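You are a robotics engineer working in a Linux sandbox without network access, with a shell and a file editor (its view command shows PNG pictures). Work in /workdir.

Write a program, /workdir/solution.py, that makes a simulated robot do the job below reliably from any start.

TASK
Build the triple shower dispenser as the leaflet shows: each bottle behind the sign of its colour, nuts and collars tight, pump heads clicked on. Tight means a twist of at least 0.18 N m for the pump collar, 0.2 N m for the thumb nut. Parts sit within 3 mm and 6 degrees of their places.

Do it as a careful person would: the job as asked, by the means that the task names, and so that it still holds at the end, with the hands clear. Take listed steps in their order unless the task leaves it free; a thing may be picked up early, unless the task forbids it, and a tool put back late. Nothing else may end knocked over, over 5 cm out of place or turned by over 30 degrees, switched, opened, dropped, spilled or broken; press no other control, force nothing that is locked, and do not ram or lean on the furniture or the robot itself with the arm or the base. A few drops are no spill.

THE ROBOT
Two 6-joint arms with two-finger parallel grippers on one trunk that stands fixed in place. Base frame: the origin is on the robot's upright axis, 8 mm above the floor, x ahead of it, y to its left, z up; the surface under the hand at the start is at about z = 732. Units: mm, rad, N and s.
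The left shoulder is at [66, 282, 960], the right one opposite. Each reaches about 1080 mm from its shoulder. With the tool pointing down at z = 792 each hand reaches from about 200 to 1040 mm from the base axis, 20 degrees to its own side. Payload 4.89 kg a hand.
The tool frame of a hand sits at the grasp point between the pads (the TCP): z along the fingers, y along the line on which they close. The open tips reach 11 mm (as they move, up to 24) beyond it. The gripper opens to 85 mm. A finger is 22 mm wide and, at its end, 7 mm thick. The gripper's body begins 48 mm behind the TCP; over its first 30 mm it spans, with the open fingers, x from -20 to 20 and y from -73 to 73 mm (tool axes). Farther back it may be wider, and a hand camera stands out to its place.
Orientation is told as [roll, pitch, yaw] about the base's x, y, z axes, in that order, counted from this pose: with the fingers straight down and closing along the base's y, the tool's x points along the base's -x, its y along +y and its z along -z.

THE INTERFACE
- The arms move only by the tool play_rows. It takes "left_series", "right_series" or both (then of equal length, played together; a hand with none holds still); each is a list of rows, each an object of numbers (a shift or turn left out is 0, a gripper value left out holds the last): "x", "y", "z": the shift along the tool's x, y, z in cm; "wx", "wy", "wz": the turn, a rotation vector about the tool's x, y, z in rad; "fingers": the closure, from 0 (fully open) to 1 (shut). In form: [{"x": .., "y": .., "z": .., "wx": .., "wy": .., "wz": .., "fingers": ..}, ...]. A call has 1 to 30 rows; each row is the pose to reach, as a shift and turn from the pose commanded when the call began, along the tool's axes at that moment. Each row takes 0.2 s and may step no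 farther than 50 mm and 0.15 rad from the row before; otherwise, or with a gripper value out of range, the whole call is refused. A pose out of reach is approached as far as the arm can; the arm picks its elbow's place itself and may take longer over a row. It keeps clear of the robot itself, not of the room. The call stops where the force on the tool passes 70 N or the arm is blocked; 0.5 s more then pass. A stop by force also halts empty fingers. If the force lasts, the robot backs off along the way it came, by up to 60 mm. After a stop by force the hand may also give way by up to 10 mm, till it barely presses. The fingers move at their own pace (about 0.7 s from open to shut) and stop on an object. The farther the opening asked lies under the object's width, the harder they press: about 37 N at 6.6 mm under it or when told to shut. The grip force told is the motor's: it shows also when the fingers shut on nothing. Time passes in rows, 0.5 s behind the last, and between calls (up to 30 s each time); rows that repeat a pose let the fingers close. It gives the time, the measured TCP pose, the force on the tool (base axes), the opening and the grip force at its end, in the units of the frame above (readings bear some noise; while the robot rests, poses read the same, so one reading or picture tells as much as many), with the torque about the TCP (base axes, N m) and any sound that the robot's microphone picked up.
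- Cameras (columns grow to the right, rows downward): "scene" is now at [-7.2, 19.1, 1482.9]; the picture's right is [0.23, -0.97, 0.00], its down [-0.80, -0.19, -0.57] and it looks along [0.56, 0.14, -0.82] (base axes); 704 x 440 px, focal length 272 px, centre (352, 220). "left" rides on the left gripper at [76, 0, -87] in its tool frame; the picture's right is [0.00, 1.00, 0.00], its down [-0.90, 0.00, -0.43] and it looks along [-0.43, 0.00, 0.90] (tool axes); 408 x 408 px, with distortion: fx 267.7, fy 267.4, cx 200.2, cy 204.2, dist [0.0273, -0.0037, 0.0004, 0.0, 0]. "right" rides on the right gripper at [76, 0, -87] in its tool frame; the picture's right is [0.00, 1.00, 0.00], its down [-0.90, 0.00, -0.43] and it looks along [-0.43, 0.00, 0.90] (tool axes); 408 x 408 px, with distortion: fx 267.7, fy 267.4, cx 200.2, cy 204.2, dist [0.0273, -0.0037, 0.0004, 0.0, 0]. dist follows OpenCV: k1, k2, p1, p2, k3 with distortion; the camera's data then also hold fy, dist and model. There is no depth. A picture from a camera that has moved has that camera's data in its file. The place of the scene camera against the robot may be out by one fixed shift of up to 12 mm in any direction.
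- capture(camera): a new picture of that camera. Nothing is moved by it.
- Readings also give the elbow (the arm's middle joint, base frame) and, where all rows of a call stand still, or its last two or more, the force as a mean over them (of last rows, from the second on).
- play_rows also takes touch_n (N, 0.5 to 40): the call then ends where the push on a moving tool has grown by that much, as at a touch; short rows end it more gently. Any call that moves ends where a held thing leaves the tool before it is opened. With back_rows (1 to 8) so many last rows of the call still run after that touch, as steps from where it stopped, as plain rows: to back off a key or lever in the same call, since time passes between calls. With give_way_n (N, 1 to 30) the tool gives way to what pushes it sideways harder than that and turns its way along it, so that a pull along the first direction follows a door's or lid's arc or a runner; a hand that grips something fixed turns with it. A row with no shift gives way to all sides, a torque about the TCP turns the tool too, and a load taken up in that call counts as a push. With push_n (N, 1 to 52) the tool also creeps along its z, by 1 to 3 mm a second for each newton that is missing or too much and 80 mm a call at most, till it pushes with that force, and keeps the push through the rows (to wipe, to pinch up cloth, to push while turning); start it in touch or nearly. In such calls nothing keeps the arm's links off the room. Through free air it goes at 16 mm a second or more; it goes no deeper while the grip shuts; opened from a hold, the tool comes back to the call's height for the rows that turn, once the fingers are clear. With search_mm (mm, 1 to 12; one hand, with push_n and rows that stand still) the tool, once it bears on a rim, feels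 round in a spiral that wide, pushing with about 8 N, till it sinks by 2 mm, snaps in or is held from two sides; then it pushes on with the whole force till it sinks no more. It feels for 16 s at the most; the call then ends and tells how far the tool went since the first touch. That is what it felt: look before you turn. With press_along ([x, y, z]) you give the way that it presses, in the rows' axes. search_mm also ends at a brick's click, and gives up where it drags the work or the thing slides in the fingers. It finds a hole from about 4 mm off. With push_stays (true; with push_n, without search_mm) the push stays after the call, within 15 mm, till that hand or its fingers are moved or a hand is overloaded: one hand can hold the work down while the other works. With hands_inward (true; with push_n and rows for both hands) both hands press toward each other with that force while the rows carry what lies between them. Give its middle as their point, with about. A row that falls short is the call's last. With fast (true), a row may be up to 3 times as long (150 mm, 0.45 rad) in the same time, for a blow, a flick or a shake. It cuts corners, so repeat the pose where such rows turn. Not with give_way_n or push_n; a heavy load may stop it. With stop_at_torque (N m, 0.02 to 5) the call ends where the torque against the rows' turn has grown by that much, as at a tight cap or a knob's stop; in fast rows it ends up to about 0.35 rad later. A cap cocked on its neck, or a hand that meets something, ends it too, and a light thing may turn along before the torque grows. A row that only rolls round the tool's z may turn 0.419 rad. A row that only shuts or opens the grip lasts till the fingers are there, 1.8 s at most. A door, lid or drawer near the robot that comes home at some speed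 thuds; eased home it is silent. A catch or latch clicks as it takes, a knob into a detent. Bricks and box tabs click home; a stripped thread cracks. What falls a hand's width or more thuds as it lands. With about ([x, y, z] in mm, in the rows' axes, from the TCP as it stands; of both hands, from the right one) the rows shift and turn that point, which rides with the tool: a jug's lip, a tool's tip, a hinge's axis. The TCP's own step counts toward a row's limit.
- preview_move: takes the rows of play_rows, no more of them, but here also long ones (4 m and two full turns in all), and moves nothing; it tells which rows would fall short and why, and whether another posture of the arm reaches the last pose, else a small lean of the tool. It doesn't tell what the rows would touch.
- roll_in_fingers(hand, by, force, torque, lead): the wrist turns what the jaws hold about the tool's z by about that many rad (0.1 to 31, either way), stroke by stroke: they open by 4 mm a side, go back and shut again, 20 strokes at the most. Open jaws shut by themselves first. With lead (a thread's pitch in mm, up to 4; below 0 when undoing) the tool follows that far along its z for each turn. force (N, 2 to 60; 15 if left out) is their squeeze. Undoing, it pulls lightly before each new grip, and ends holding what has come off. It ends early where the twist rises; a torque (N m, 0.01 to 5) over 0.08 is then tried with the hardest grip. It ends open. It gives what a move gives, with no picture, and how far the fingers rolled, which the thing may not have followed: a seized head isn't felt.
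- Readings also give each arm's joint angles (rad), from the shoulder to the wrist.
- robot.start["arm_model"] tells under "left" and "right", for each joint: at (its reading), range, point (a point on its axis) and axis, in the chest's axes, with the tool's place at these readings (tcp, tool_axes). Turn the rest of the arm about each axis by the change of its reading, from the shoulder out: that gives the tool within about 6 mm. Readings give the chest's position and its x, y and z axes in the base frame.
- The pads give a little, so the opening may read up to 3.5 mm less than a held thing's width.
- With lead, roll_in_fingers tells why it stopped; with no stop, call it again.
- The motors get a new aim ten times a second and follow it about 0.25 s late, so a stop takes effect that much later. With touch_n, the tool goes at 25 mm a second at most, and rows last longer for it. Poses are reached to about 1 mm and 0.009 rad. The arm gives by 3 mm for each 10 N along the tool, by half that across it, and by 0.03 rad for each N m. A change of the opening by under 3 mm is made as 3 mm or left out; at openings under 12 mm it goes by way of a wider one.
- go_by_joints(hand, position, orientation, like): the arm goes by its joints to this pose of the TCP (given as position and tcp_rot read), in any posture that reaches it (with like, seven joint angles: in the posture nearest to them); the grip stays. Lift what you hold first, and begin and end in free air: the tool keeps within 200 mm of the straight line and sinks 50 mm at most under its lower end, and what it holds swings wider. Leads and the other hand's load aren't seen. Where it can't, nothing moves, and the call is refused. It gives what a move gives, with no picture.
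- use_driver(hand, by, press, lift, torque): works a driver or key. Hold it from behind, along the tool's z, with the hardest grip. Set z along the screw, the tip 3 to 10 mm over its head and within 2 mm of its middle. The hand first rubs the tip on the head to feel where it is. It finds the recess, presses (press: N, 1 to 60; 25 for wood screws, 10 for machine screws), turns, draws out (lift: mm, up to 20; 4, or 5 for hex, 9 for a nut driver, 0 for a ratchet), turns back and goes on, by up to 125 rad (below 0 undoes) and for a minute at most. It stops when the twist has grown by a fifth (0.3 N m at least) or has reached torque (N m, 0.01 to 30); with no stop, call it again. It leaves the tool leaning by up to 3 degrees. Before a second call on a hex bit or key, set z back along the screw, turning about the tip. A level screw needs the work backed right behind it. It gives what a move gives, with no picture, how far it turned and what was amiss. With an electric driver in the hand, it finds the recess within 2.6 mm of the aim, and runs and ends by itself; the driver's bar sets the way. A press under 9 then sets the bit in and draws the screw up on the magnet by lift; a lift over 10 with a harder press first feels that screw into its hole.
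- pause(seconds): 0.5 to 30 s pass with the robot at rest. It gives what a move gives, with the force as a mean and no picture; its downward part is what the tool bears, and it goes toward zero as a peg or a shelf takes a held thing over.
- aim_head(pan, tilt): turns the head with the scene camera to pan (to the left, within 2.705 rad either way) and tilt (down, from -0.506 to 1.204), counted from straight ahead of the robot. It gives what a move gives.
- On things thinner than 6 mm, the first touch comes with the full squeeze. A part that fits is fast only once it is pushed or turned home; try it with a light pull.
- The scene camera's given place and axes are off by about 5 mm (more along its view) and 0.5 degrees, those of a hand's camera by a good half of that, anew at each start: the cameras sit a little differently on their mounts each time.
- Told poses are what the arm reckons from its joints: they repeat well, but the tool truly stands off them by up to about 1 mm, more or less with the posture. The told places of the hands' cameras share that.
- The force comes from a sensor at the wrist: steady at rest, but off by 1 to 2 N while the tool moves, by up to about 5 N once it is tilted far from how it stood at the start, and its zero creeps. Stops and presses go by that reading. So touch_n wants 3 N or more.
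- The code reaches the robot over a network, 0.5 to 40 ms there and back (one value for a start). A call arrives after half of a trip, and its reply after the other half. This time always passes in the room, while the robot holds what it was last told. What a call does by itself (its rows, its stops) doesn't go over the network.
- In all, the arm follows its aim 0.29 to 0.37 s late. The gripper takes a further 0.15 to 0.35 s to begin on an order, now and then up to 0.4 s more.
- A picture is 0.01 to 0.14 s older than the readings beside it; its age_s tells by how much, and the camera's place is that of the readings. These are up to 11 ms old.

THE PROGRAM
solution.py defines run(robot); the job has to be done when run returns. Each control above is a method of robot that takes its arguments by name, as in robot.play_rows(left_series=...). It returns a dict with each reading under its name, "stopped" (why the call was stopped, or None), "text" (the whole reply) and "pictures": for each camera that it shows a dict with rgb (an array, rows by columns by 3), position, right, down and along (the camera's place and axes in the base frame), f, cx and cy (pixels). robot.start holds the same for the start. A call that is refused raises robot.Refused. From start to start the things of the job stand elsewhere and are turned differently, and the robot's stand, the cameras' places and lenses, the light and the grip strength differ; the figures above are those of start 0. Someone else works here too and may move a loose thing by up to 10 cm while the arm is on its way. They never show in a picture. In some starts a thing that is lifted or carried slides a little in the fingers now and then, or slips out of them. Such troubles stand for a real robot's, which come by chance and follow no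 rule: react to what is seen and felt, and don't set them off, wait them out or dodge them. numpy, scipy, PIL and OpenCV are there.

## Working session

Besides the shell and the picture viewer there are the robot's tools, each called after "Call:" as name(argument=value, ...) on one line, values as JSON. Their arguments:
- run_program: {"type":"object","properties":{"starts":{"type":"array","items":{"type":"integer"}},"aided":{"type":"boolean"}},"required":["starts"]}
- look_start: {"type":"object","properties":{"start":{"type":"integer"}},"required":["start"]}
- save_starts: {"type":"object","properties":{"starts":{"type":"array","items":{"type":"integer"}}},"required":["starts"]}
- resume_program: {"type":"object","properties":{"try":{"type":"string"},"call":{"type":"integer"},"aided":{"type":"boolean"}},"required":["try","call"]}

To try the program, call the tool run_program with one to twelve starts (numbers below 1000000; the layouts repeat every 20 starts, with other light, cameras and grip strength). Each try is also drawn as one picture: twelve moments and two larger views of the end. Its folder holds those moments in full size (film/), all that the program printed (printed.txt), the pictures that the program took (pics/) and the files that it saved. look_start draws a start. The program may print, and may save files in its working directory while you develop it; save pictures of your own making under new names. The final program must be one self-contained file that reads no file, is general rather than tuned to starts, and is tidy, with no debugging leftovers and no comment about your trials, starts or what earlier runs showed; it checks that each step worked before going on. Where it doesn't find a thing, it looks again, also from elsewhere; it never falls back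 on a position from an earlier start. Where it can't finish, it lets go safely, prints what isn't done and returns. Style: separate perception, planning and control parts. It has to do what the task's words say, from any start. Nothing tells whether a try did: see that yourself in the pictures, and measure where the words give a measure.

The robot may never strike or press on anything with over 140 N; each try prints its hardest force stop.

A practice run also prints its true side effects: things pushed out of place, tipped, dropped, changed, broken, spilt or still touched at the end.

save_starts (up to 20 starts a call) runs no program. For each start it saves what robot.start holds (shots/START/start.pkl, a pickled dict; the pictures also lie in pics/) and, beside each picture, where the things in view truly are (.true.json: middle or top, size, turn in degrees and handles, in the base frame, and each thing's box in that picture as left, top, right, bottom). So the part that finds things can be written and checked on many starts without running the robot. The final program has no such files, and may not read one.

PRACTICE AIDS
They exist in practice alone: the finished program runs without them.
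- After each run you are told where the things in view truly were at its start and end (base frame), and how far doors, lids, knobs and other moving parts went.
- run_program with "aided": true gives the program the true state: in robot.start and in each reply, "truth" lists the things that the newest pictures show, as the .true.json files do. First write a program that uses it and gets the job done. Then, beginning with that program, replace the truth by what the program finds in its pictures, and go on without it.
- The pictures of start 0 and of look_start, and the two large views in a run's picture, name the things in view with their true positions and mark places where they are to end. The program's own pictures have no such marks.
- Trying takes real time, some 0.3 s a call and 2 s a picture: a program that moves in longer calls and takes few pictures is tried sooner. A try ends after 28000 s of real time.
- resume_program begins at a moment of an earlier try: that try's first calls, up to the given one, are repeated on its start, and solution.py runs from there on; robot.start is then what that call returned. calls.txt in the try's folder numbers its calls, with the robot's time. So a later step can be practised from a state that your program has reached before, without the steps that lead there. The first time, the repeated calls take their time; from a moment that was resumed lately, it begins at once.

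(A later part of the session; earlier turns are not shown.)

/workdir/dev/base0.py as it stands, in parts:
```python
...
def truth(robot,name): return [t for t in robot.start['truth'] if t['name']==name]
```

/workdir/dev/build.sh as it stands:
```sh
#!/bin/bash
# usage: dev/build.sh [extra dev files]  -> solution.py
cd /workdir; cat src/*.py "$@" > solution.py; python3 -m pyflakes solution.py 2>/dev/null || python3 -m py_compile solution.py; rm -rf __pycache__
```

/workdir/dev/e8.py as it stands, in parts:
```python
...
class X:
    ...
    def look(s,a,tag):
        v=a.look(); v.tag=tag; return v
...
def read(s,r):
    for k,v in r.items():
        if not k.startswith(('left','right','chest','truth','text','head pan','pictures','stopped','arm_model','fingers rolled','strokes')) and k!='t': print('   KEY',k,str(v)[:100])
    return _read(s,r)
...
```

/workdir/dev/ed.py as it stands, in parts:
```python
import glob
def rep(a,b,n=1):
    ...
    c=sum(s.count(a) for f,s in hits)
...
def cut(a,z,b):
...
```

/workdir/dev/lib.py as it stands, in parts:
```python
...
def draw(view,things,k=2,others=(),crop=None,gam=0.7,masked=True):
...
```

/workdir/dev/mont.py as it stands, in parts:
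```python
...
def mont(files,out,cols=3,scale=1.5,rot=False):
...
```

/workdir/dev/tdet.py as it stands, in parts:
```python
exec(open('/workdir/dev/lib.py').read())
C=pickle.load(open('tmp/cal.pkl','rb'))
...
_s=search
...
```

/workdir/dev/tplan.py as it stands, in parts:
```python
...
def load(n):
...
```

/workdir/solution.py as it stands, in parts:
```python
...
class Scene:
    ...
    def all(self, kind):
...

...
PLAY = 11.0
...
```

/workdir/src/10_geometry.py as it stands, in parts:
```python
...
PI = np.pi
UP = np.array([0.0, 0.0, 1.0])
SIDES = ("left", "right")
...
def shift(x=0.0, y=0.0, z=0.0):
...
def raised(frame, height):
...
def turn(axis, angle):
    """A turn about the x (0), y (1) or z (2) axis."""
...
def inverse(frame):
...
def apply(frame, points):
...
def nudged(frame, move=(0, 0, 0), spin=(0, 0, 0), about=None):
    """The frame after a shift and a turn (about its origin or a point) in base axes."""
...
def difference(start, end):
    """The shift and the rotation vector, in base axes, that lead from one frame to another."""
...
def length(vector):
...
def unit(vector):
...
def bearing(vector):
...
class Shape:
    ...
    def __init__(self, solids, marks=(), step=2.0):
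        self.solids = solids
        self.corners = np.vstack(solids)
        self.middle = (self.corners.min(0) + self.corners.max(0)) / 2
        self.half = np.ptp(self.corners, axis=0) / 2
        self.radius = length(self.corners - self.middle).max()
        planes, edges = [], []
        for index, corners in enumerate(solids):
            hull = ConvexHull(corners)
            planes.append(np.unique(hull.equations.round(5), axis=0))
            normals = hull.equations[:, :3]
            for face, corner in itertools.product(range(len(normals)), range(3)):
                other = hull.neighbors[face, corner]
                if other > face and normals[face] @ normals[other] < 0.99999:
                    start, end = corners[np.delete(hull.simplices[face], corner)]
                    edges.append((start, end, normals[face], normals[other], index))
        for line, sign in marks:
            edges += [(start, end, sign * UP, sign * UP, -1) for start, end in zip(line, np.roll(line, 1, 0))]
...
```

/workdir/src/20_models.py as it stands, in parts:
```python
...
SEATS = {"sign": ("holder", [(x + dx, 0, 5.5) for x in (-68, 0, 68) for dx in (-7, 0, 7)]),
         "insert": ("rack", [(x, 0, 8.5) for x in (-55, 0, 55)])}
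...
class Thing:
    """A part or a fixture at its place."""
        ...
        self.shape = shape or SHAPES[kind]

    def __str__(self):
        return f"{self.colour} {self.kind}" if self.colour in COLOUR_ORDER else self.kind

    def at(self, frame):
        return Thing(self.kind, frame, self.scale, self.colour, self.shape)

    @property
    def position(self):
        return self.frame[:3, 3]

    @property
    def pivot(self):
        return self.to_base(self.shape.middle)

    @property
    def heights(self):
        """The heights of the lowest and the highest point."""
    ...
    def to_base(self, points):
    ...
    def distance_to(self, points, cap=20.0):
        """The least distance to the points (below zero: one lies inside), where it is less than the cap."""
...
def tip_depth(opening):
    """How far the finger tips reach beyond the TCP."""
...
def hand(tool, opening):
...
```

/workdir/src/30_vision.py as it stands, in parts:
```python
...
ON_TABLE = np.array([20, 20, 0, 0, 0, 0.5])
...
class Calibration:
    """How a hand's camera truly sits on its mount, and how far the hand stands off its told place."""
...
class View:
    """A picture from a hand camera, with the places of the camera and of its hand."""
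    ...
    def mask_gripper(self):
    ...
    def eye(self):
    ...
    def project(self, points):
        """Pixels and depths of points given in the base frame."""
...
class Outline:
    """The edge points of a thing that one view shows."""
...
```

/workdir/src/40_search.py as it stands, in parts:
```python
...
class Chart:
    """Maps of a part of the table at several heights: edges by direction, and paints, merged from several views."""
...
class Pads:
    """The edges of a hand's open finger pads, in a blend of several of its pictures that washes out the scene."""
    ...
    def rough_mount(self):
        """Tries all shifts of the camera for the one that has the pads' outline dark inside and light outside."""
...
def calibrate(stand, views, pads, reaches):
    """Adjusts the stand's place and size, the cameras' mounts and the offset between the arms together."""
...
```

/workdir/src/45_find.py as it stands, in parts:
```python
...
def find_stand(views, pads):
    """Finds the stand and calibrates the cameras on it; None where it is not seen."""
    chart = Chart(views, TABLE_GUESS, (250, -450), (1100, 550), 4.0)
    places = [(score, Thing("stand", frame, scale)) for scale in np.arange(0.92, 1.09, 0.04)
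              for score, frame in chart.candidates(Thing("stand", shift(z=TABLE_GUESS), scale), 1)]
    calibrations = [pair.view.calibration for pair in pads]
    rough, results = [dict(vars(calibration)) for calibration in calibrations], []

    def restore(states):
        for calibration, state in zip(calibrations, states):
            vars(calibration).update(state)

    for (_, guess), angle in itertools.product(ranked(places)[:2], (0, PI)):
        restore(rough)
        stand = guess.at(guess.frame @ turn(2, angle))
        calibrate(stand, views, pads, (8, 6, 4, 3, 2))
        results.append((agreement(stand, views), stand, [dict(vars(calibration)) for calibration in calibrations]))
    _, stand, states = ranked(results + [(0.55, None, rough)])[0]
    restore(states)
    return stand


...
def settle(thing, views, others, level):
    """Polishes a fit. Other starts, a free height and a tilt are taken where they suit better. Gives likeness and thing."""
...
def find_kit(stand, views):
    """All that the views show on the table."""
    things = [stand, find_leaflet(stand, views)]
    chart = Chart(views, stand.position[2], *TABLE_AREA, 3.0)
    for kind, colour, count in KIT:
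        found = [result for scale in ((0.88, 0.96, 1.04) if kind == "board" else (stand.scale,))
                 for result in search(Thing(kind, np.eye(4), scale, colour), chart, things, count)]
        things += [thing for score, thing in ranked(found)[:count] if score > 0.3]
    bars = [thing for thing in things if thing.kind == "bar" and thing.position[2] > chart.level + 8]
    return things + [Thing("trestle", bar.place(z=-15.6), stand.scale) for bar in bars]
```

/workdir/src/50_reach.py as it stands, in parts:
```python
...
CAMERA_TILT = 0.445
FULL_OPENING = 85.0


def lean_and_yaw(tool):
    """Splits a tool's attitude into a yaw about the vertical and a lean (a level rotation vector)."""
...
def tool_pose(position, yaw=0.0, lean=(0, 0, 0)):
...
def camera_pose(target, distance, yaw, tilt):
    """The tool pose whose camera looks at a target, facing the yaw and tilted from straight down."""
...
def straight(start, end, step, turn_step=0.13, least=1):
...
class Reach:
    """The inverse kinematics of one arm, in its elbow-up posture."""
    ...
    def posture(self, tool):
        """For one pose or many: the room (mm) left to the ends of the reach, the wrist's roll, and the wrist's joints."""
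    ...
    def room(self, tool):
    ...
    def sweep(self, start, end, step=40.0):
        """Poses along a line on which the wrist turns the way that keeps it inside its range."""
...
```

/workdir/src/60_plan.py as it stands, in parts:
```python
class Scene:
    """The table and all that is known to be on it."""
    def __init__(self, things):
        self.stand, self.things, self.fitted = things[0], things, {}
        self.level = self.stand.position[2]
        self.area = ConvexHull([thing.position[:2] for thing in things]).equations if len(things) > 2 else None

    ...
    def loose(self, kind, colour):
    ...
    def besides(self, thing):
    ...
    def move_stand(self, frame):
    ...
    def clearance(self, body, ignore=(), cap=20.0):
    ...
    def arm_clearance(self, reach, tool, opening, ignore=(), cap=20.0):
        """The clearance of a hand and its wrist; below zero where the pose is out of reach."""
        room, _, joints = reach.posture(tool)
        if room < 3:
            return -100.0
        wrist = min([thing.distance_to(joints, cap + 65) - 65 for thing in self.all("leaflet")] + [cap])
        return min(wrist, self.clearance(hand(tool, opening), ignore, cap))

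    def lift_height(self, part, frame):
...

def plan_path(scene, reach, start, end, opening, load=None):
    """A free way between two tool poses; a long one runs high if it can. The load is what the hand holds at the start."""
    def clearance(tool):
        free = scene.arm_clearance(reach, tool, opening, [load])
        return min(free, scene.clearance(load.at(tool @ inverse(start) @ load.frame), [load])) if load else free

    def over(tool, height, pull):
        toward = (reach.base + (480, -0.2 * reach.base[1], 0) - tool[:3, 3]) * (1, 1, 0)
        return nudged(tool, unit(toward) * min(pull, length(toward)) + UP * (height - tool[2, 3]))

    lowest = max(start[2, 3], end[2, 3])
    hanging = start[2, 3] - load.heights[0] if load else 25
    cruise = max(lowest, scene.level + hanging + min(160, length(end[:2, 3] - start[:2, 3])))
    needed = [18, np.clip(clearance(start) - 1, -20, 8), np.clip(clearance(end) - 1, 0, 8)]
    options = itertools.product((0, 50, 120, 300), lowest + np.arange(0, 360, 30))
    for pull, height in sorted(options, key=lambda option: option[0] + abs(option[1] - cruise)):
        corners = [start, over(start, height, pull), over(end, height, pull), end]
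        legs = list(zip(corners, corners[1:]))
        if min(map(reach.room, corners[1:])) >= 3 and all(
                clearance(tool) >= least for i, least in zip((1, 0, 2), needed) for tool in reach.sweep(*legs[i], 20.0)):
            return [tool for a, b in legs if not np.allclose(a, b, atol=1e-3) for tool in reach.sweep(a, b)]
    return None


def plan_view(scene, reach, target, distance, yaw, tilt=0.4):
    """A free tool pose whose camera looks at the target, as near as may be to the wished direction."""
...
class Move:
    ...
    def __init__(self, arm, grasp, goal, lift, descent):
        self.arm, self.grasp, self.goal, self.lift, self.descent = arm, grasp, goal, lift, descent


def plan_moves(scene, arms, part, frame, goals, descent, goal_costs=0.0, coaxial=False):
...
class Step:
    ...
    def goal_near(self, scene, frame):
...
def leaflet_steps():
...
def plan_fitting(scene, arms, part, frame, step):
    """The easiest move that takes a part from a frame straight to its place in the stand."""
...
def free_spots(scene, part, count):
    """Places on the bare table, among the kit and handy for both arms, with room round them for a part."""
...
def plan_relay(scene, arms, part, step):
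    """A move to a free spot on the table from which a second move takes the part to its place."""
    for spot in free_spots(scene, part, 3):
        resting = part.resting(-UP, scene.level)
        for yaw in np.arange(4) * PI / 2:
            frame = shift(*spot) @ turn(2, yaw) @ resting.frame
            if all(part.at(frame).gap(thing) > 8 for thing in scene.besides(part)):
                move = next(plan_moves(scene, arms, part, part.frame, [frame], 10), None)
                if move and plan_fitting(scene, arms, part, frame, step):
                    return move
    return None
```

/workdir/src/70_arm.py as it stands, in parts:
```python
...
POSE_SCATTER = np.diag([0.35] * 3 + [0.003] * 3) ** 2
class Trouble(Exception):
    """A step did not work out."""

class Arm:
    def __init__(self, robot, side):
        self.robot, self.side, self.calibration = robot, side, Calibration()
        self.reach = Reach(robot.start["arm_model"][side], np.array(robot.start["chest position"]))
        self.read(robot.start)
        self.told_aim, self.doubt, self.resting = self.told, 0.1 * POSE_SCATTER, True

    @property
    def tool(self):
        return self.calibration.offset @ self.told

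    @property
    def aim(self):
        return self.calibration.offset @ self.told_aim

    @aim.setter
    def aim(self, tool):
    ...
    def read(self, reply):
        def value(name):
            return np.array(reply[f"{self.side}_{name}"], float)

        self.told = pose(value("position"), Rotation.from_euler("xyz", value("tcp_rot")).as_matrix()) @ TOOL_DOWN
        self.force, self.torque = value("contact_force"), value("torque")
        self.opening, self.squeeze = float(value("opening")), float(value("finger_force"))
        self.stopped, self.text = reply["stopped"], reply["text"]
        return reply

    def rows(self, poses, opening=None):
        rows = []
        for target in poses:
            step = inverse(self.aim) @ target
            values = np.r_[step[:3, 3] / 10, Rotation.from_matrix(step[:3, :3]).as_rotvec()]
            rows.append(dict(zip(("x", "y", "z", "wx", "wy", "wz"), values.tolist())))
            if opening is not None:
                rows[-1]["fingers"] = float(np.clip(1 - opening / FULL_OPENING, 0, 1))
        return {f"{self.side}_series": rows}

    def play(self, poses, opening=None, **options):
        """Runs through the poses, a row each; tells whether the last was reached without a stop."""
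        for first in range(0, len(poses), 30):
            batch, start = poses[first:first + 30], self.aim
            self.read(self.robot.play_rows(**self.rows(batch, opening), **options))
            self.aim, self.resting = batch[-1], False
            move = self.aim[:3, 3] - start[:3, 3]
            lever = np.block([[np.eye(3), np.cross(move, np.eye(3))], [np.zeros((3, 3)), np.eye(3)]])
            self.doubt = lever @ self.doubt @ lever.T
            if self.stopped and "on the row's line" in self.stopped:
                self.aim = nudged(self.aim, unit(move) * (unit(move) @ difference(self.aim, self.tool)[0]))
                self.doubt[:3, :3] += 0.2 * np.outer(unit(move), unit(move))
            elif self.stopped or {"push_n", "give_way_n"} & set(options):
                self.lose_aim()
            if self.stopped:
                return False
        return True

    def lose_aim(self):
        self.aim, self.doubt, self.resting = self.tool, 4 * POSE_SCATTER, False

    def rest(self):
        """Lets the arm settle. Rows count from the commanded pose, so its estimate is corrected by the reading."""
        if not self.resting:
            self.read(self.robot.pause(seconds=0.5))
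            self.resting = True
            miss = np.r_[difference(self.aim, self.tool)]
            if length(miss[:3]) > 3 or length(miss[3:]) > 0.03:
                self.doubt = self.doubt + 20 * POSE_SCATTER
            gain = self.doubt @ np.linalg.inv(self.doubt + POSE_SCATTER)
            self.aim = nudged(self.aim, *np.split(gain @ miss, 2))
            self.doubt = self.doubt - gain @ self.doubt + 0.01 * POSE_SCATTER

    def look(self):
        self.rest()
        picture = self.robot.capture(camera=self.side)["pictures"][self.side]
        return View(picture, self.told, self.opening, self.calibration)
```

View /workdir/tmp/m.png

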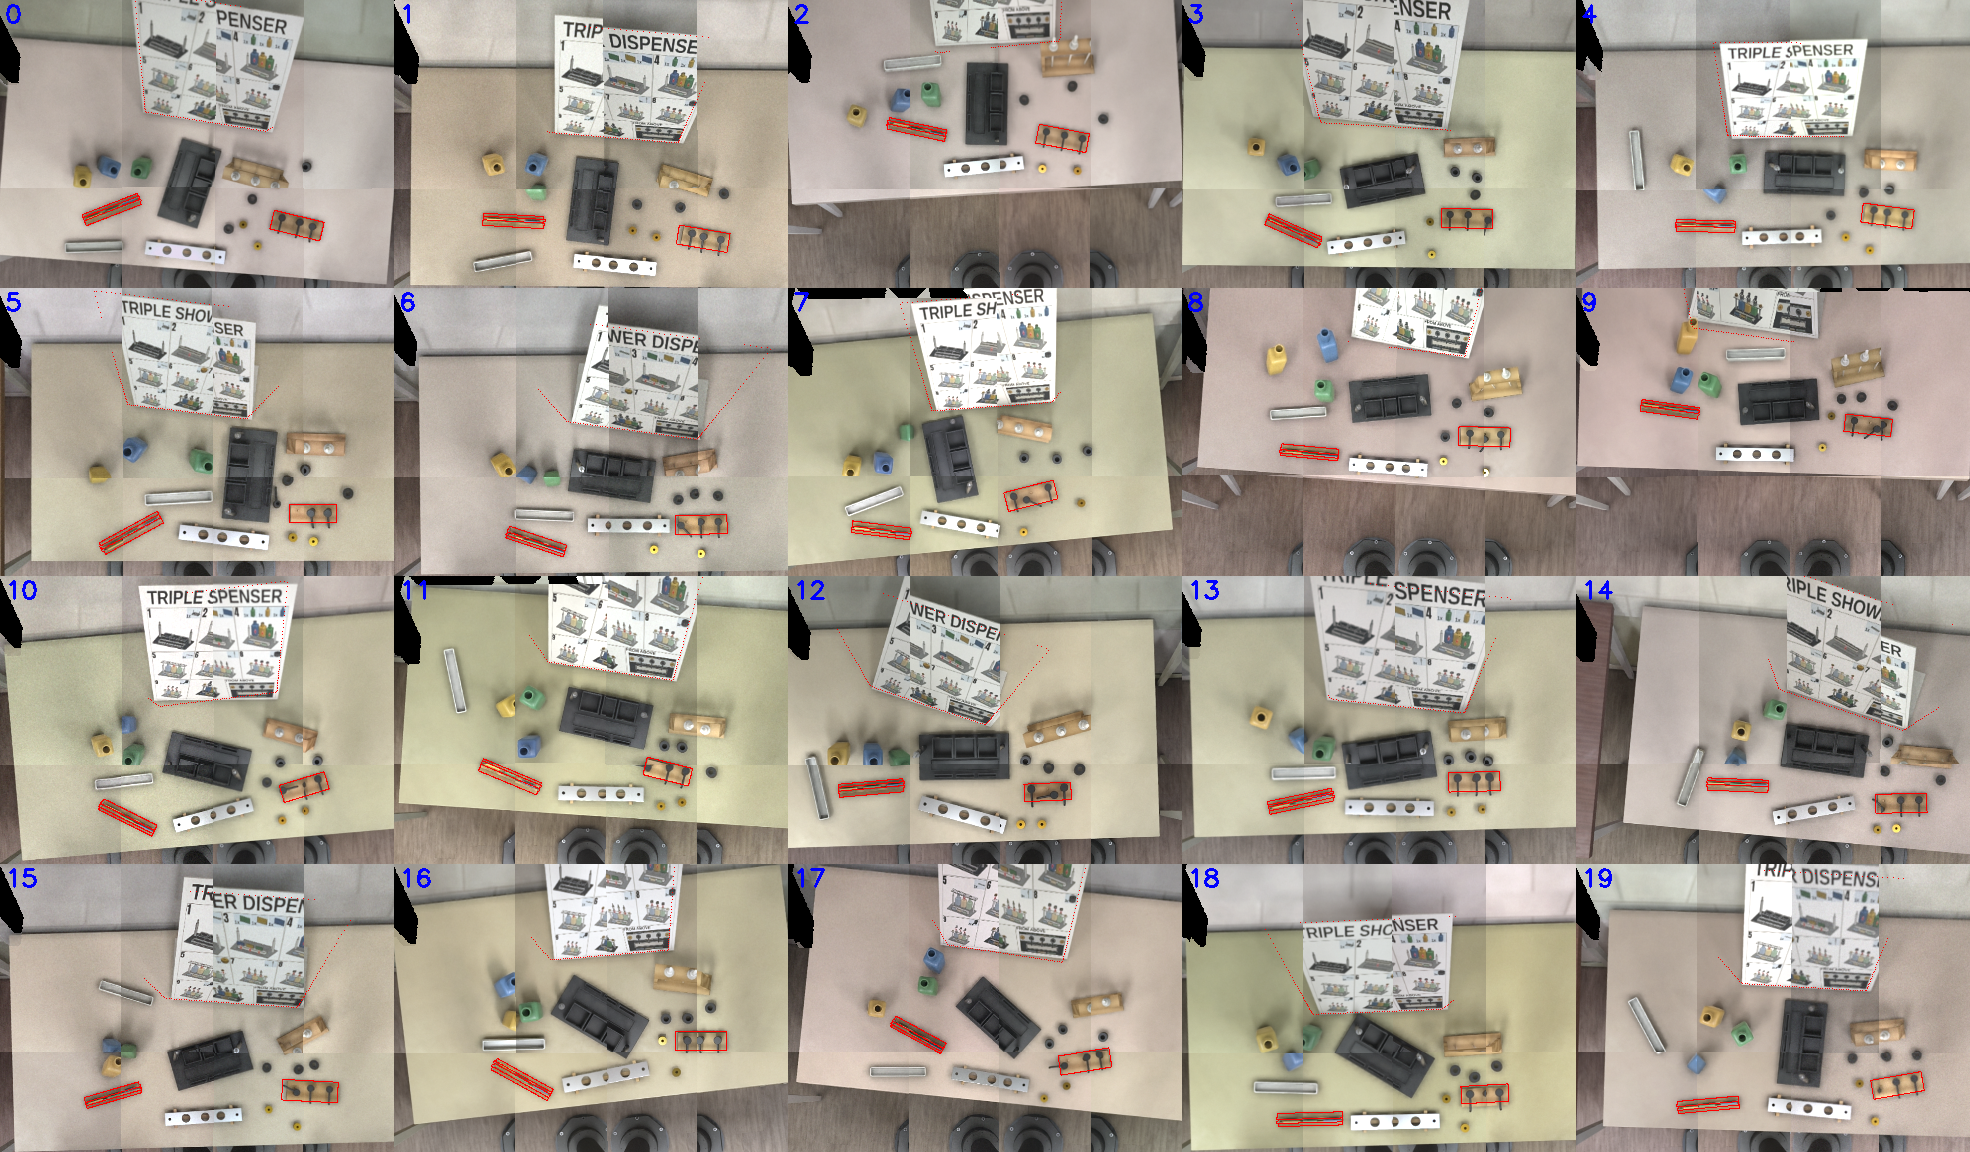

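```bash
cd /workdir && cat > tmp/e.py <<'E'
exec(open('/workdir/dev/ed.py').read())
rep("(0.88, 0.96, 1.04)","(0.88, 0.94, 1.0)")
rep('''        wrist = min([thing.distance_to(joints, cap + 65) - 65 for thing in self.all("leaflet")] + [cap])
        return min(wrist, self.clearance(hand(tool, opening), ignore, cap))
''','''        to_wall = self.leaflet.position[0] + 190 - joints[:, 0].max()
        wrist = min(self.leaflet.distance_to(joints, cap + LIMB_RADIUS), to_wall) - LIMB_RADIUS
        return min(wrist, self.clearance(hand(tool, opening), ignore, cap))
''')
rep("FULL_OPENING = 85.0\n","FULL_OPENING = 85.0\nLIMB_RADIUS = 65.0\n")
rep('''        self.stand, self.things, self.fitted = things[0], things, {}
''','''        self.things, self.fitted = things, {}
        self.stand, self.leaflet = self.all("stand")[0], self.all("leaflet")[0]
''')
rep(".equations if len(things) > 2 else None",".equations")
rep('''def plan_path(''','''def parking_pose(side):
    sign = 1 if side == "left" else -1
    return tool_pose((380, 700 * sign, 1140), 0.8 * sign)


def survey_poses(side, attempt):
    """High poses from which a hand sees its half of the table; they differ from one attempt to the next."""
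    outer, inner = (500, 200) if side == "left" else (-400, -100)
    yaw = (0, 0.7, -0.7)[attempt % 3]
    return [camera_pose(np.array([x, y - 120 * yaw, 1220]), 0, yaw, 0.26)
            for x, y in ((380, outer), (680, outer), (680, inner), (380, inner))]


def calibration_poses(reach, stand):
    """Poses over the stand that differ in the wrist's roll."""
    out = unit((stand.position - reach.base) * (1, 1, 0))
    poses = [tool_pose(stand.position, bearing(out), np.cross(-UP, out) * lean) @ shift(z=-250) for lean in np.arange(0, 1, 0.05)]
    tool = next((tool for tool in poses if reach.room(tool) > 15), poses[-1])
    return [tool @ turn(2, reach.posture(tool)[1] - roll) for roll in np.linspace(-2.5, 2.5, 5)]


def plan_path(''')
cut('class Arm:','    @property','''class Arm:
    def __init__(self, robot, side):
        self.robot, self.side, self.calibration = robot, side, Calibration()
        self.reach = Reach(robot.start["arm_model"][side], np.array(robot.start["chest position"]))
        self.load, self.hold, self.width = None, None, 0.0
        self.read(robot.start)
        self.told_aim, self.doubt, self.resting = self.told, 0.1 * POSE_SCATTER, True

''')
cut('        self.force, self.torque = value','    def rows(','''        self.force, self.opening = value("contact_force"), float(value("opening"))
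        self.stopped, self.heard = reply["stopped"] or "", str(reply.get("heard", ""))
        if self.load:
            self.load.frame = self.tool @ self.hold

    def check_load(self):
        if self.load and ("left the tool" in self.stopped or self.opening < max(self.width - 5, 0.3 * self.width)):
            lost, self.load = self.load, None
            raise Trouble(f"the {lost} slipped out of the fingers")

''')
rep('''            if self.stopped and "on the row's line" in self.stopped:''','''            if "on the row's line" in self.stopped:''')
rep('''                self.lose_aim()
            if self.stopped:
                return False
        return True
''','''                self.lose_aim()
            self.check_load()
            if self.stopped:
                return False
        return True

    def line(self, tool, step=10.0, **options):
        reached = self.play(straight(self.aim, tool, step), **options)
        self.rest()
        return reached

    def feel(self, move, force=4.0):
        """Moves slowly by a vector; tells whether something was touched on the way."""
        return not self.line(nudged(self.aim, move), 3.0, touch_n=force)

    def push_down(self, force, **options):
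        self.play([self.aim] * 8, push_n=force, press_along=(-self.aim[2, :3]).tolist(), **options)

    def roll(self, angle, lead, **options):
        """Turns what is between the fingers and lets go of it; tells why the turning stopped."""
        self.load = None
        self.read(self.robot.roll_in_fingers(hand=self.side, by=angle, force=15, lead=float(np.sign(angle) * lead), **options))
        self.lose_aim()
        return self.stopped

    def fingers(self, opening):
        self.load = None
        if abs(opening - self.opening) > 1:
            self.play([self.aim], opening)
            self.rest()
''')
E
python3 tmp/e.py; cat > src/80_job.py <<'E'
# =============================================================================
# CONTROL: the job
# =============================================================================
SEEN = 0.55
ATTEMPTS = 7


class Builder:
    def __init__(self, robot):
        self.refused = robot.Refused
        self.arms = [Arm(robot, side) for side in SIDES]
        self.scene = None
        self.surveys = itertools.count()

    # ---- moving

    def partner(self, arm):
        return self.arms[arm is self.arms[0]]

    def travel(self, arm, tool):
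        if self.scene:
            path = plan_path(self.scene, arm.reach, arm.aim, tool, arm.opening, arm.load)
        else:
            top = raised(arm.aim, np.clip(tool[2, 3] - arm.aim[2, 3], 0, 2 * arm.reach.room(arm.aim)))
            path = arm.reach.sweep(arm.aim, top) + arm.reach.sweep(top, tool)
        if path is None:
            raise Trouble(f"there is no free way for the {arm.side} arm")
        if not arm.play(path):
            raise Trouble(f"the {arm.side} arm was stopped: {arm.stopped}")
        arm.rest()
        if length(difference(arm.tool, tool)[0]) > 5:
            raise Trouble(f"the {arm.side} arm fell short")

    def park(self, arm):
        if length(difference(arm.aim, parking_pose(arm.side))[0]) > 10:
            self.travel(arm, parking_pose(arm.side))

    def go(self, arm, tool):
        self.park(self.partner(arm))
        self.travel(arm, tool)

    # ---- looking

    def look_from(self, arm, tools):
        views = []
        for tool in tools:
            self.go(arm, tool)
            views.append(arm.look())
        return views

    def look_at(self, arm, thing, yaws, tilt=0.45, farther=0.0):
        target = np.r_[thing.pivot[:2], max(thing.pivot[2], thing.heights[1] - 30)]
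        distance = 170 + 0.8 * thing.shape.radius + farther
        tools = [plan_view(self.scene, arm.reach, target, distance, yaw, tilt) for yaw in yaws]
        return self.look_from(arm, [tool for tool in tools if tool is not None])

    def survey(self):
        attempt = next(self.surveys)
        return [self.look_from(arm, survey_poses(arm.side, attempt)) for arm in self.arms]

    def explore(self):
        """Finds the stand, calibrates the cameras on it, and finds the rest of the kit."""
        for arm in self.arms:
            arm.line(raised(arm.aim, max(1130 - arm.aim[2, 3], 0)), 40.0)
            arm.fingers(FULL_OPENING)
        for _ in range(3):
            left, right = self.survey()
            views, pads = left + right, [Pads(left), Pads(right)]
            for pair in pads:
                pair.rough_mount()
            for view in views:
                view.mask_gripper()
            stand = find_stand(views, pads)
            if stand:
                break
        else:
            raise Trouble("the stand was not found")
        close = [self.look_from(arm, calibration_poses(arm.reach, stand)) for arm in self.arms[::-1]]
        calibrate(stand, views + close[0] + close[1], [Pads(left + close[1]), Pads(right + close[0])],
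                  (5, 4, 3, 3, 2, 2, 1.5, 1.5))
        self.scene = Scene(find_kit(stand, views))

    def track_stand(self, views):
        stand = self.scene.stand.at(self.scene.stand.frame)
        if fit(stand, views, (3, 3, 1, 0, 0, 0.03), self.scene.besides(self.scene.stand), (5, 3, 2, 2)) < SEEN:
            raise Trouble("the stand is not where it was")
        self.scene.move_stand(stand.frame)

    def spot(self, part, views, area, cell, guesses=()):
        """Searches an area of the table for a part, and notes where it is; tells whether it was found."""
        others = self.scene.besides(part)
        found = search(part, Chart(views, self.scene.level, *area, cell), others, 1, guesses)
        if not found or found[0][0] < SEEN:
            return False
        part.frame = found[0][1].frame
        self.scene.things = others + [part]
        return True

    def find(self, step, doubtful):
        """The part for a step. One whose place is in doubt is looked for nearby, then all over the table."""
        scene = self.scene
        parts = sorted(scene.loose(step.kind, step.colour), key=lambda part: part is not doubtful)
        if parts and parts[0] is not doubtful:
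            return parts[0]
        part = parts[0] if parts else Thing(step.kind, np.eye(4), scene.stand.scale, step.colour)
        for hint in parts[:1] + scene.all(SEATS.get(step.kind, ("",))[0]):
            place = hint.at(raised(hint.frame, scene.level - hint.heights[0]))
            arm = min(self.arms, key=lambda arm: length(place.pivot - arm.reach.base))
            views = self.look_at(arm, place, bearing(place.pivot - arm.reach.base) + np.array([-1.5, 1.5, 0]), farther=50)
            if self.spot(part, views, (place.pivot[:2] - 180, place.pivot[:2] + 180), 2.0, [part.frame]):
                return part
        for _ in range(2):
            if self.spot(part, sum(self.survey(), []), TABLE_AREA, 3.0):
                return part
        raise Trouble(f"the {part} was not found")

    # ---- picking

    def plan(self, part, step):
        if part.kind == "sign" and part.frame[0, 1] < -0.5:
            part.frame = part.frame @ turn(2, PI)
        move = plan_fitting(self.scene, self.arms, part, part.frame, step) or plan_relay(self.scene, self.arms, part, step)
        if move is None:
            raise Trouble(f"no grasp takes the {part} to its place")
        return move

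    def sight(self, part, move):
        """Measures a part from the side and from over its grasp, where the hand then stands."""
        arm, expected = move.arm, part.at(part.frame)
        grasp = part.frame @ move.grasp.frame
        yaw, roll = lean_and_yaw(grasp)[1], arm.reach.posture(grasp)[1]
        views = self.look_at(arm, part, [yaw - np.copysign(PI / 2, roll)])
        hovers = [grasp @ shift(z=-back) for back in np.arange(HOVER, 160, 15)]
        wide = [tool for tool in hovers if self.scene.arm_clearance(arm.reach, tool, FULL_OPENING) > 6]
        arm.fingers(FULL_OPENING if wide else move.grasp.opening)
        views += self.look_from(arm, (wide or hovers)[:1])
        others = self.scene.besides(part)
        fit(expected, views, ON_TABLE, others, (6, 4, 3, 2))
        seen = settle(expected, views, others, self.scene.level)[1]
        if likeness(seen, views[-1:], others) < SEEN - 0.1 or likeness(seen, views, others) < SEEN:
            raise Trouble(f"the {part} is not where it was")
        part.frame = seen.frame

    def pick(self, part, move):
        arm, grasp = move.arm, move.grasp
        self.sight(part, move)
        tool = part.frame @ grasp.frame
        arm.fingers(grasp.opening)
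        arm.line(tool @ shift(z=-32))
        if not arm.line(tool, 4.0, touch_n=5):
            raise Trouble(f"the fingers met something on the way to the {part}")
        miss = inverse(arm.tool) @ tool
        arm.fingers(0)
        if not max(grasp.width - 4, 0.4) < arm.opening < grasp.width + 3:
            raise Trouble(f"the fingers did not close on the {part}")
        arm.load, arm.width = part, arm.opening
        arm.hold = shift(miss[0, 3], 0, miss[2, 3]) @ turn(1, miss[0, 2]) @ inverse(grasp.frame)
        if not arm.line(raised(arm.aim, move.lift), 5.0, touch_n=10):
            raise Trouble(f"the {part} does not come free")

    def check_hold(self, arm, view):
        """Measures where the load sits in the fingers, as it may have slid."""
        seen = arm.load.at(arm.load.frame)
        fit(seen, [view], (3, 0.3, 3, 0.01, 0.15, 0.1), (), (8, 6, 4, 3, 2, 2), arm.tool[:3, :3])
        points = seen.shape.points[Outline(seen, view).index]
        slide = view.project(seen.to_base(points))[0] - view.project(arm.load.to_base(points))[0]
        if len(slide) and length(slide).mean() > 2.5:
            arm.load.frame, arm.hold = seen.frame, inverse(arm.tool) @ seen.frame

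    # ---- placing

    def carry(self, arm, frame):
        self.go(arm, frame @ inverse(arm.hold))

    def lower(self, arm, goal, entry, landing=0.0):
        """Takes the load down to where it touches; tells whether that is as deep as it should go."""
        arm.line(raised(goal, entry + 4) @ inverse(arm.hold))
        arm.feel(UP * (landing - entry - 8))
        return arm.load.position[2] - goal[2, 3] < landing + 2.2

    def withdraw(self, arm):
        """Lets go, and backs off far enough to open the fingers wide."""
        arm.fingers(max(arm.opening, arm.width + PLAY))
        tools = [arm.aim @ shift(z=-back) for back in np.arange(HOVER, 160, 15)]
        tools = [tool for tool in tools if self.scene.arm_clearance(arm.reach, tool, FULL_OPENING) > 6] + tools
        arm.line(tools[0])
        arm.fingers(FULL_OPENING)

    def set_down(self, arm, goal, entry):
        part = arm.load
        self.carry(arm, raised(goal, entry + 15))
        self.check_hold(arm, arm.look())
        self.lower(arm, goal, entry)
        self.withdraw(arm)
        part.frame = goal

    def insert(self, arm, step, goal):
        """Brings the load over its place, measures both once more, and lowers it. It feels for the way in if need be."""
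        part = arm.load
        entry, landing = step.entry * part.scale, step.landing * part.scale
        self.check_hold(arm, arm.look())
        self.carry(arm, raised(goal, entry + 15))
        for _ in range(3):
            view = arm.look()
            self.check_hold(arm, view)
            self.track_stand([view])
            goal = step.goal_near(self.scene, goal)
            if self.lower(arm, goal, entry, landing):
                return
            arm.push_down(8, search_mm=3)
            if part.position[2] - goal[2, 3] < landing + 2.2:
                return
            arm.line(raised(arm.aim, goal[2, 3] + entry + 15 - part.position[2]))
        raise Trouble(f"the {part} does not go in")

    def screw(self, arm, step, part):
        """Turns a nut or a collar down till it is tight."""
        torque, lead = THREADS[step.kind]
        seat = step.goal_near(self.scene, part.frame)
        seated = (seat @ inverse(arm.hold))[2, 3]
        for _ in range(8):
            stop = arm.roll(31, lead * part.scale, torque=torque)
            if "torque asked for" in stop:
                part.frame = seat
                return
            arm.line(tool_pose((*seat[:2, 3], max(arm.aim[2, 3], seated + 1)), lean_and_yaw(arm.aim)[1]))
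        raise Trouble(f"the {part} does not get tight")

    def press(self, arm, step, part):
        """Lets go of a pump head on its stem, and presses it with the shut fingers till it clicks."""
        seat = step.goal_near(self.scene, part.frame)
        arm.fingers(arm.width + PLAY)
        arm.line(arm.aim @ shift(z=-30))
        arm.fingers(0)
        tips = np.array([11 * np.clip(-8 * arm.aim[2, 0], -1, 1), 0, tip_depth(0)])
        home = nudged(arm.aim, part.at(seat).to_base(part.shape.corners.max(0) * UP) - apply(arm.aim, tips))
        arm.line(raised(home, step.entry + 3))
        arm.feel(-UP * (step.entry + 4))
        for force in (12, 20, 30, 40, 50):
            arm.push_down(force)
            if arm.heard:
                break
        else:
            raise Trouble("the head did not click")
        part.frame = seat
        arm.line(raised(arm.aim, 10))

    def verify(self, arm, step, part):
        """Looks at a fitted part from two sides to see that it sits at its place."""
        yaw, roll = lean_and_yaw(arm.aim)[1], arm.reach.posture(arm.aim)[1]
        views = [arm.look()] + self.look_at(arm, part, [yaw - np.copysign(PI / 2, roll)], 0.6)
        self.track_stand(views)
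        others = self.scene.besides(part)
        part.frame = goal = step.goal_near(self.scene, part.frame)
        fit(part, views, (4, 4, 0, 0, 0, 0.1), others, (6, 4, 3))
        fit(part, views, (2, 2, 3, 0.02, 0.02, 0.05), others, (3, 2, 2))
        move, spin = difference(goal, part.frame)
        if likeness(part, views, others) < SEEN or length(move) > 3 or length(spin) > np.radians(6):
            raise Trouble(f"the {part} does not sit right")

    # ---- the steps

    def fit_part(self, step, part):
        move = self.plan(part, step)
        self.pick(part, move)
        if not move.final:
            self.set_down(move.arm, move.goal, move.descent)
            return
        self.insert(move.arm, step, move.goal)
        if step.kind in THREADS:
            self.screw(move.arm, step, part)
        elif step.kind == "head":
            self.press(move.arm, step, part)
        self.withdraw(move.arm)
        self.verify(move.arm, step, part)
        self.scene.fitted[step] = part

    def recover(self):
        """Sets down what is held, and takes the hands out of the work."""
        for arm in self.arms:
            if arm.load and self.scene.clearance(arm.load, [arm.load]) > 0:
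                spot = free_spots(self.scene, arm.load, 1)[0]
                self.set_down(arm, nudged(arm.load.frame, (*(spot - arm.load.pivot[:2]), self.scene.level - arm.load.heights[0])), 10)
            elif arm.opening < FULL_OPENING - 2:
                arm.width = max(arm.opening, arm.width)
                self.withdraw(arm)

    def do(self, step):
        part = None
        for _ in range(ATTEMPTS):
            try:
                self.recover()
                part = self.find(step, part)
                self.fit_part(step, part)
                if step in self.scene.fitted:
                    return
            except (Trouble, self.refused) as trouble:
                print(f"{step}: {trouble}")
        raise Trouble(f"the {step} could not be fitted")


def run(robot):
    builder, steps = Builder(robot), leaflet_steps()
    try:
        builder.explore()
        while steps:
            builder.do(steps[0])
            steps.pop(0)
        print("The dispenser is built.")
    except (Trouble, robot.Refused) as trouble:
        print(f"Stopped, as {trouble}. Not done: {', '.join(map(str, steps))}.")
    try:
        builder.recover()
        for arm in builder.arms:
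            builder.park(arm)
    except (Trouble, robot.Refused) as trouble:
        print(f"The hands are not parked, as {trouble}.")
E
cat > tmp/e.py <<'E'
exec(open('/workdir/dev/ed.py').read())
rep('''        self.arm, self.grasp, self.goal, self.lift, self.descent = arm, grasp, goal, lift, descent
''','''        self.arm, self.grasp, self.goal, self.lift, self.descent = arm, grasp, goal, lift, descent
        self.final = True
''')
rep('''                    return move
    return None
''','''                    move.final = False
                    return move
    return None
''')
E
python3 tmp/e.py
cat > dev/hook.py <<'E'


# ---------------- dev hooks
import pickle,time,traceback,sys
np.set_printoptions(suppress=True,precision=1,linewidth=200)
class D: log=[]; tr=open('trace.txt','w'); b=None; calls=0; t0=time.time(); truth={}; stack=[]; t=0; focus=None
def T(*a): print(*a,file=D.tr,flush=True)
def dd(a,b):
    m,s=difference(a,b); return '%s %s'%(m,np.degrees(s))
def snap(): return [(t.kind,t.frame.copy(),t.scale,t.colour) for t in ([D.focus] if D.focus else [])+[t for t in (D.b.scene.things if D.b and D.b.scene else []) if t is not D.focus]]
def wrap_(cls,name,before=None,after=None):
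    if not hasattr(cls,name): return
    f=getattr(cls,name)
    def g(*a,**k):
        c=before(*a,**k) if before else None
        if cls is Builder: D.stack.append(name)
        try: r=f(*a,**k)
        except Exception as e:
            if not getattr(e,'told',0): e.told=1; T('  !! %s in %s [view %d call %d]'%(str(e)[:200],name,len(D.log),D.calls))
            raise
        finally:
            if cls is Builder: D.stack.pop()
        if after: after(c,r,*a,**k)
        return r
    setattr(cls,name,g)
def _read(c,r,s,reply):
    D.calls+=1; D.t=reply['t']; s.reply=reply
    if s.heard or (s.stopped and "row's line" not in s.stopped): T('    ~',s.stopped[:120],'| heard',s.heard,'open',s.opening,s.told[:3,3],s.force)
wrap_(Arm,'read',after=_read)
def _look(c,v,s):
    D.calls+=1; d=dict(v.__dict__); d['rgb']=cv2.imencode('.jpg',v.rgb.astype(np.uint8),[1,96,cv2.IMWRITE_JPEG_SAMPLING_FACTOR,0x111111])[1]; d['clear']=None
    d['calibration']=s.side; d['tag']=([x for x in D.stack if x not in('travel',)] or ['?'])[-1]; D.log.append((d,snap()))
wrap_(Arm,'look',after=_look)
wrap_(Arm,'roll',lambda s,*a,**k:s.tool,lambda c,r,s,*a,**k:T('    roll',a[0],s.reply.get('fingers rolled'),s.reply.get('strokes'),dd(c,s.tool)))
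wrap_(Arm,'push_down',lambda s,*a,**k:s.tool,lambda c,r,s,*a,**k:T('    push',a,k,dd(c,s.tool),s.force,s.reply['text'].split('head pan')[-1][22:200].replace('\n',' ')))
def _do(s,step): D.b=s; T('==',step,'view',len(D.log),'call',D.calls,'t %.0f real %.0f'%(D.t,time.time()-D.t0))
wrap_(Builder,'do',_do)
for n in 'explore find sight insert screw press travel recover set_down withdraw bring_stand hand_over side_view'.split(): wrap_(Builder,n)
def _pick(s,part,m):
    D.focus=part; T('  pick',m.arm.side,'at',part.position-[0,0,s.scene.level],'up %.0f'%np.degrees(np.arccos(part.frame[2,2].clip(-1,1))),'cost',m.grasp.cost,'tilt %.0f'%np.degrees(np.arccos(-m.grasp.frame[2,2].clip(-1,1))),'lift',m.lift,'' if m.final else 'RELAY')
wrap_(Builder,'pick',_pick,lambda c,r,s,part,m:T('    held %.1f/%.1f'%(m.arm.opening,m.grasp.width)))
def _sight(s,part,*a): return part.frame,len(D.log)
def _sighted(c,r,s,part,*a): T('    sight',dd(c[0],part.frame),'like',*['%.2f'%x for x in D.like[-2:]])
wrap_(Builder,'sight',_sight,_sighted)
_lk=likeness; D.like=[]
def likeness(*a): r=_lk(*a); D.like=D.like[-3:]+[r]; return r
_ft=fit
def fit(t,*a,**k): D.f0=t.frame; D.q=_ft(t,*a,**k); D.f1=t.frame; D.ft=t; return D.q
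_se=search
def search(w,*a,**k):
    r=_se(w,*a,**k)
    if D.b and D.b.scene: T('    search',w,[('%.2f'%q,t.position-[0,0,D.b.scene.level],int(np.degrees(np.arccos(t.frame[2,2].clip(-1,1))))) for q,t in r])
    return r
def _hold(c,r,s,arm,*a):
    R=arm.tool[:3,:3]; m=inverse(arm.tool)@D.f1@inverse(c); T('    hold %.2f'%D.q,m[:3,3],np.degrees(difference(np.eye(4),m)[1]),'' if arm.hold is c else 'SLID')
wrap_(Builder,'check_hold',lambda s,arm,*a:arm.hold,_hold)
wrap_(Builder,'track_stand',lambda s,*a:s.scene.stand.frame,lambda c,r,s,*a:T('    stand %.2f'%D.q,dd(c,s.scene.stand.frame)))
wrap_(Builder,'lower',after=lambda c,r,s,arm,goal,*a:T('    lower',r,dd(goal,arm.load.frame),arm.force))
_ver=Builder.verify
def verify(s,arm,step,part):
    try: return _ver(s,arm,step,part)
    finally: T('    verify %.2f'%D.like[-1],dd(step.goal_near(s.scene,part.frame),part.frame))
Builder.verify=verify; wrap_(Builder,'verify')
def judge(robot):
    b=D.b; st=b.scene.stand; arm=min(b.arms,key=lambda a:length(a.reach.base-st.position)); TT=[]
    for yaw in (-0.9,0.6):
        b.go(arm,plan_view(b.scene,arm.reach,st.to_base([0,0,90]),330,yaw,0.6)); D.focus=None; arm.look()
        for t in robot.capture(camera=arm.side).get('truth',[]):
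            if not any(u['name']==t['name'] and length(np.subtract(u['centre'],t['centre']))<5 for u in TT): TT.append(t)
    b.park(arm); pickle.dump(TT,open('truth.pkl','wb'))
_run=run
def run(robot):
    try:
        _run(robot)
        if 'truth' in robot.start: judge(robot)
    except Exception: T(traceback.format_exc()); print(traceback.format_exc()[-600:])
    T('END t %.0f real %.0f calls %d'%(D.t,time.time()-D.t0,D.calls))
    pickle.dump((D.log,{a.side:vars(a.calibration) for a in D.b.arms} if D.b else None),open('log.pkl','wb'))
E
cat > dev/show.py <<'E'
exec(open('/workdir/dev/lib.py').read())
class Log:
    def __init__(s,run):
        s.L,cal=pickle.load(open(sorted(glob.glob(f'/workdir/runs/{run}*/log.pkl'))[0],'rb')); s.cal={k:Calibration() for k in SIDES}
        for k in cal or (): vars(s.cal[k]).update(cal[k])
    def __len__(s): return len(s.L)
    def __getitem__(s,i):
        d,things=s.L[i]; v=View.__new__(View); v.__dict__.update(d); v.rgb=cv2.imdecode(d['rgb'],1).astype(np.float32); v.side=d['calibration']; v.calibration=s.cal[v.side]; v.mask_gripper()
        return v,[Thing(*t) for t in things]
def show(L,idx,cols,k=1,crop=None):
    ims=[]
    for i in idx:
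        v,T=L[i]; im=draw(v,T[:1] if crop else T,k,T,crop); cv2.putText(im,f'{i} {v.tag}',(5,18),0,0.6,(0,0,255),2); ims.append(im)
    mont(ims,'/workdir/tmp/m.png',cols,min(1,2000/cols/ims[0].shape[1]))
if sys.argv[0].endswith('show.py'):
    L=Log(sys.argv[1]); show(L,[i for i in eval(sys.argv[2]) if i<len(L)],int(sys.argv[3]),*map(int,sys.argv[4:]))
E
dev/build.sh dev/hook.py; df -h /workdir | tail -1
```

```text
/dev/vda        252G  2.2G   80G   3% /
```

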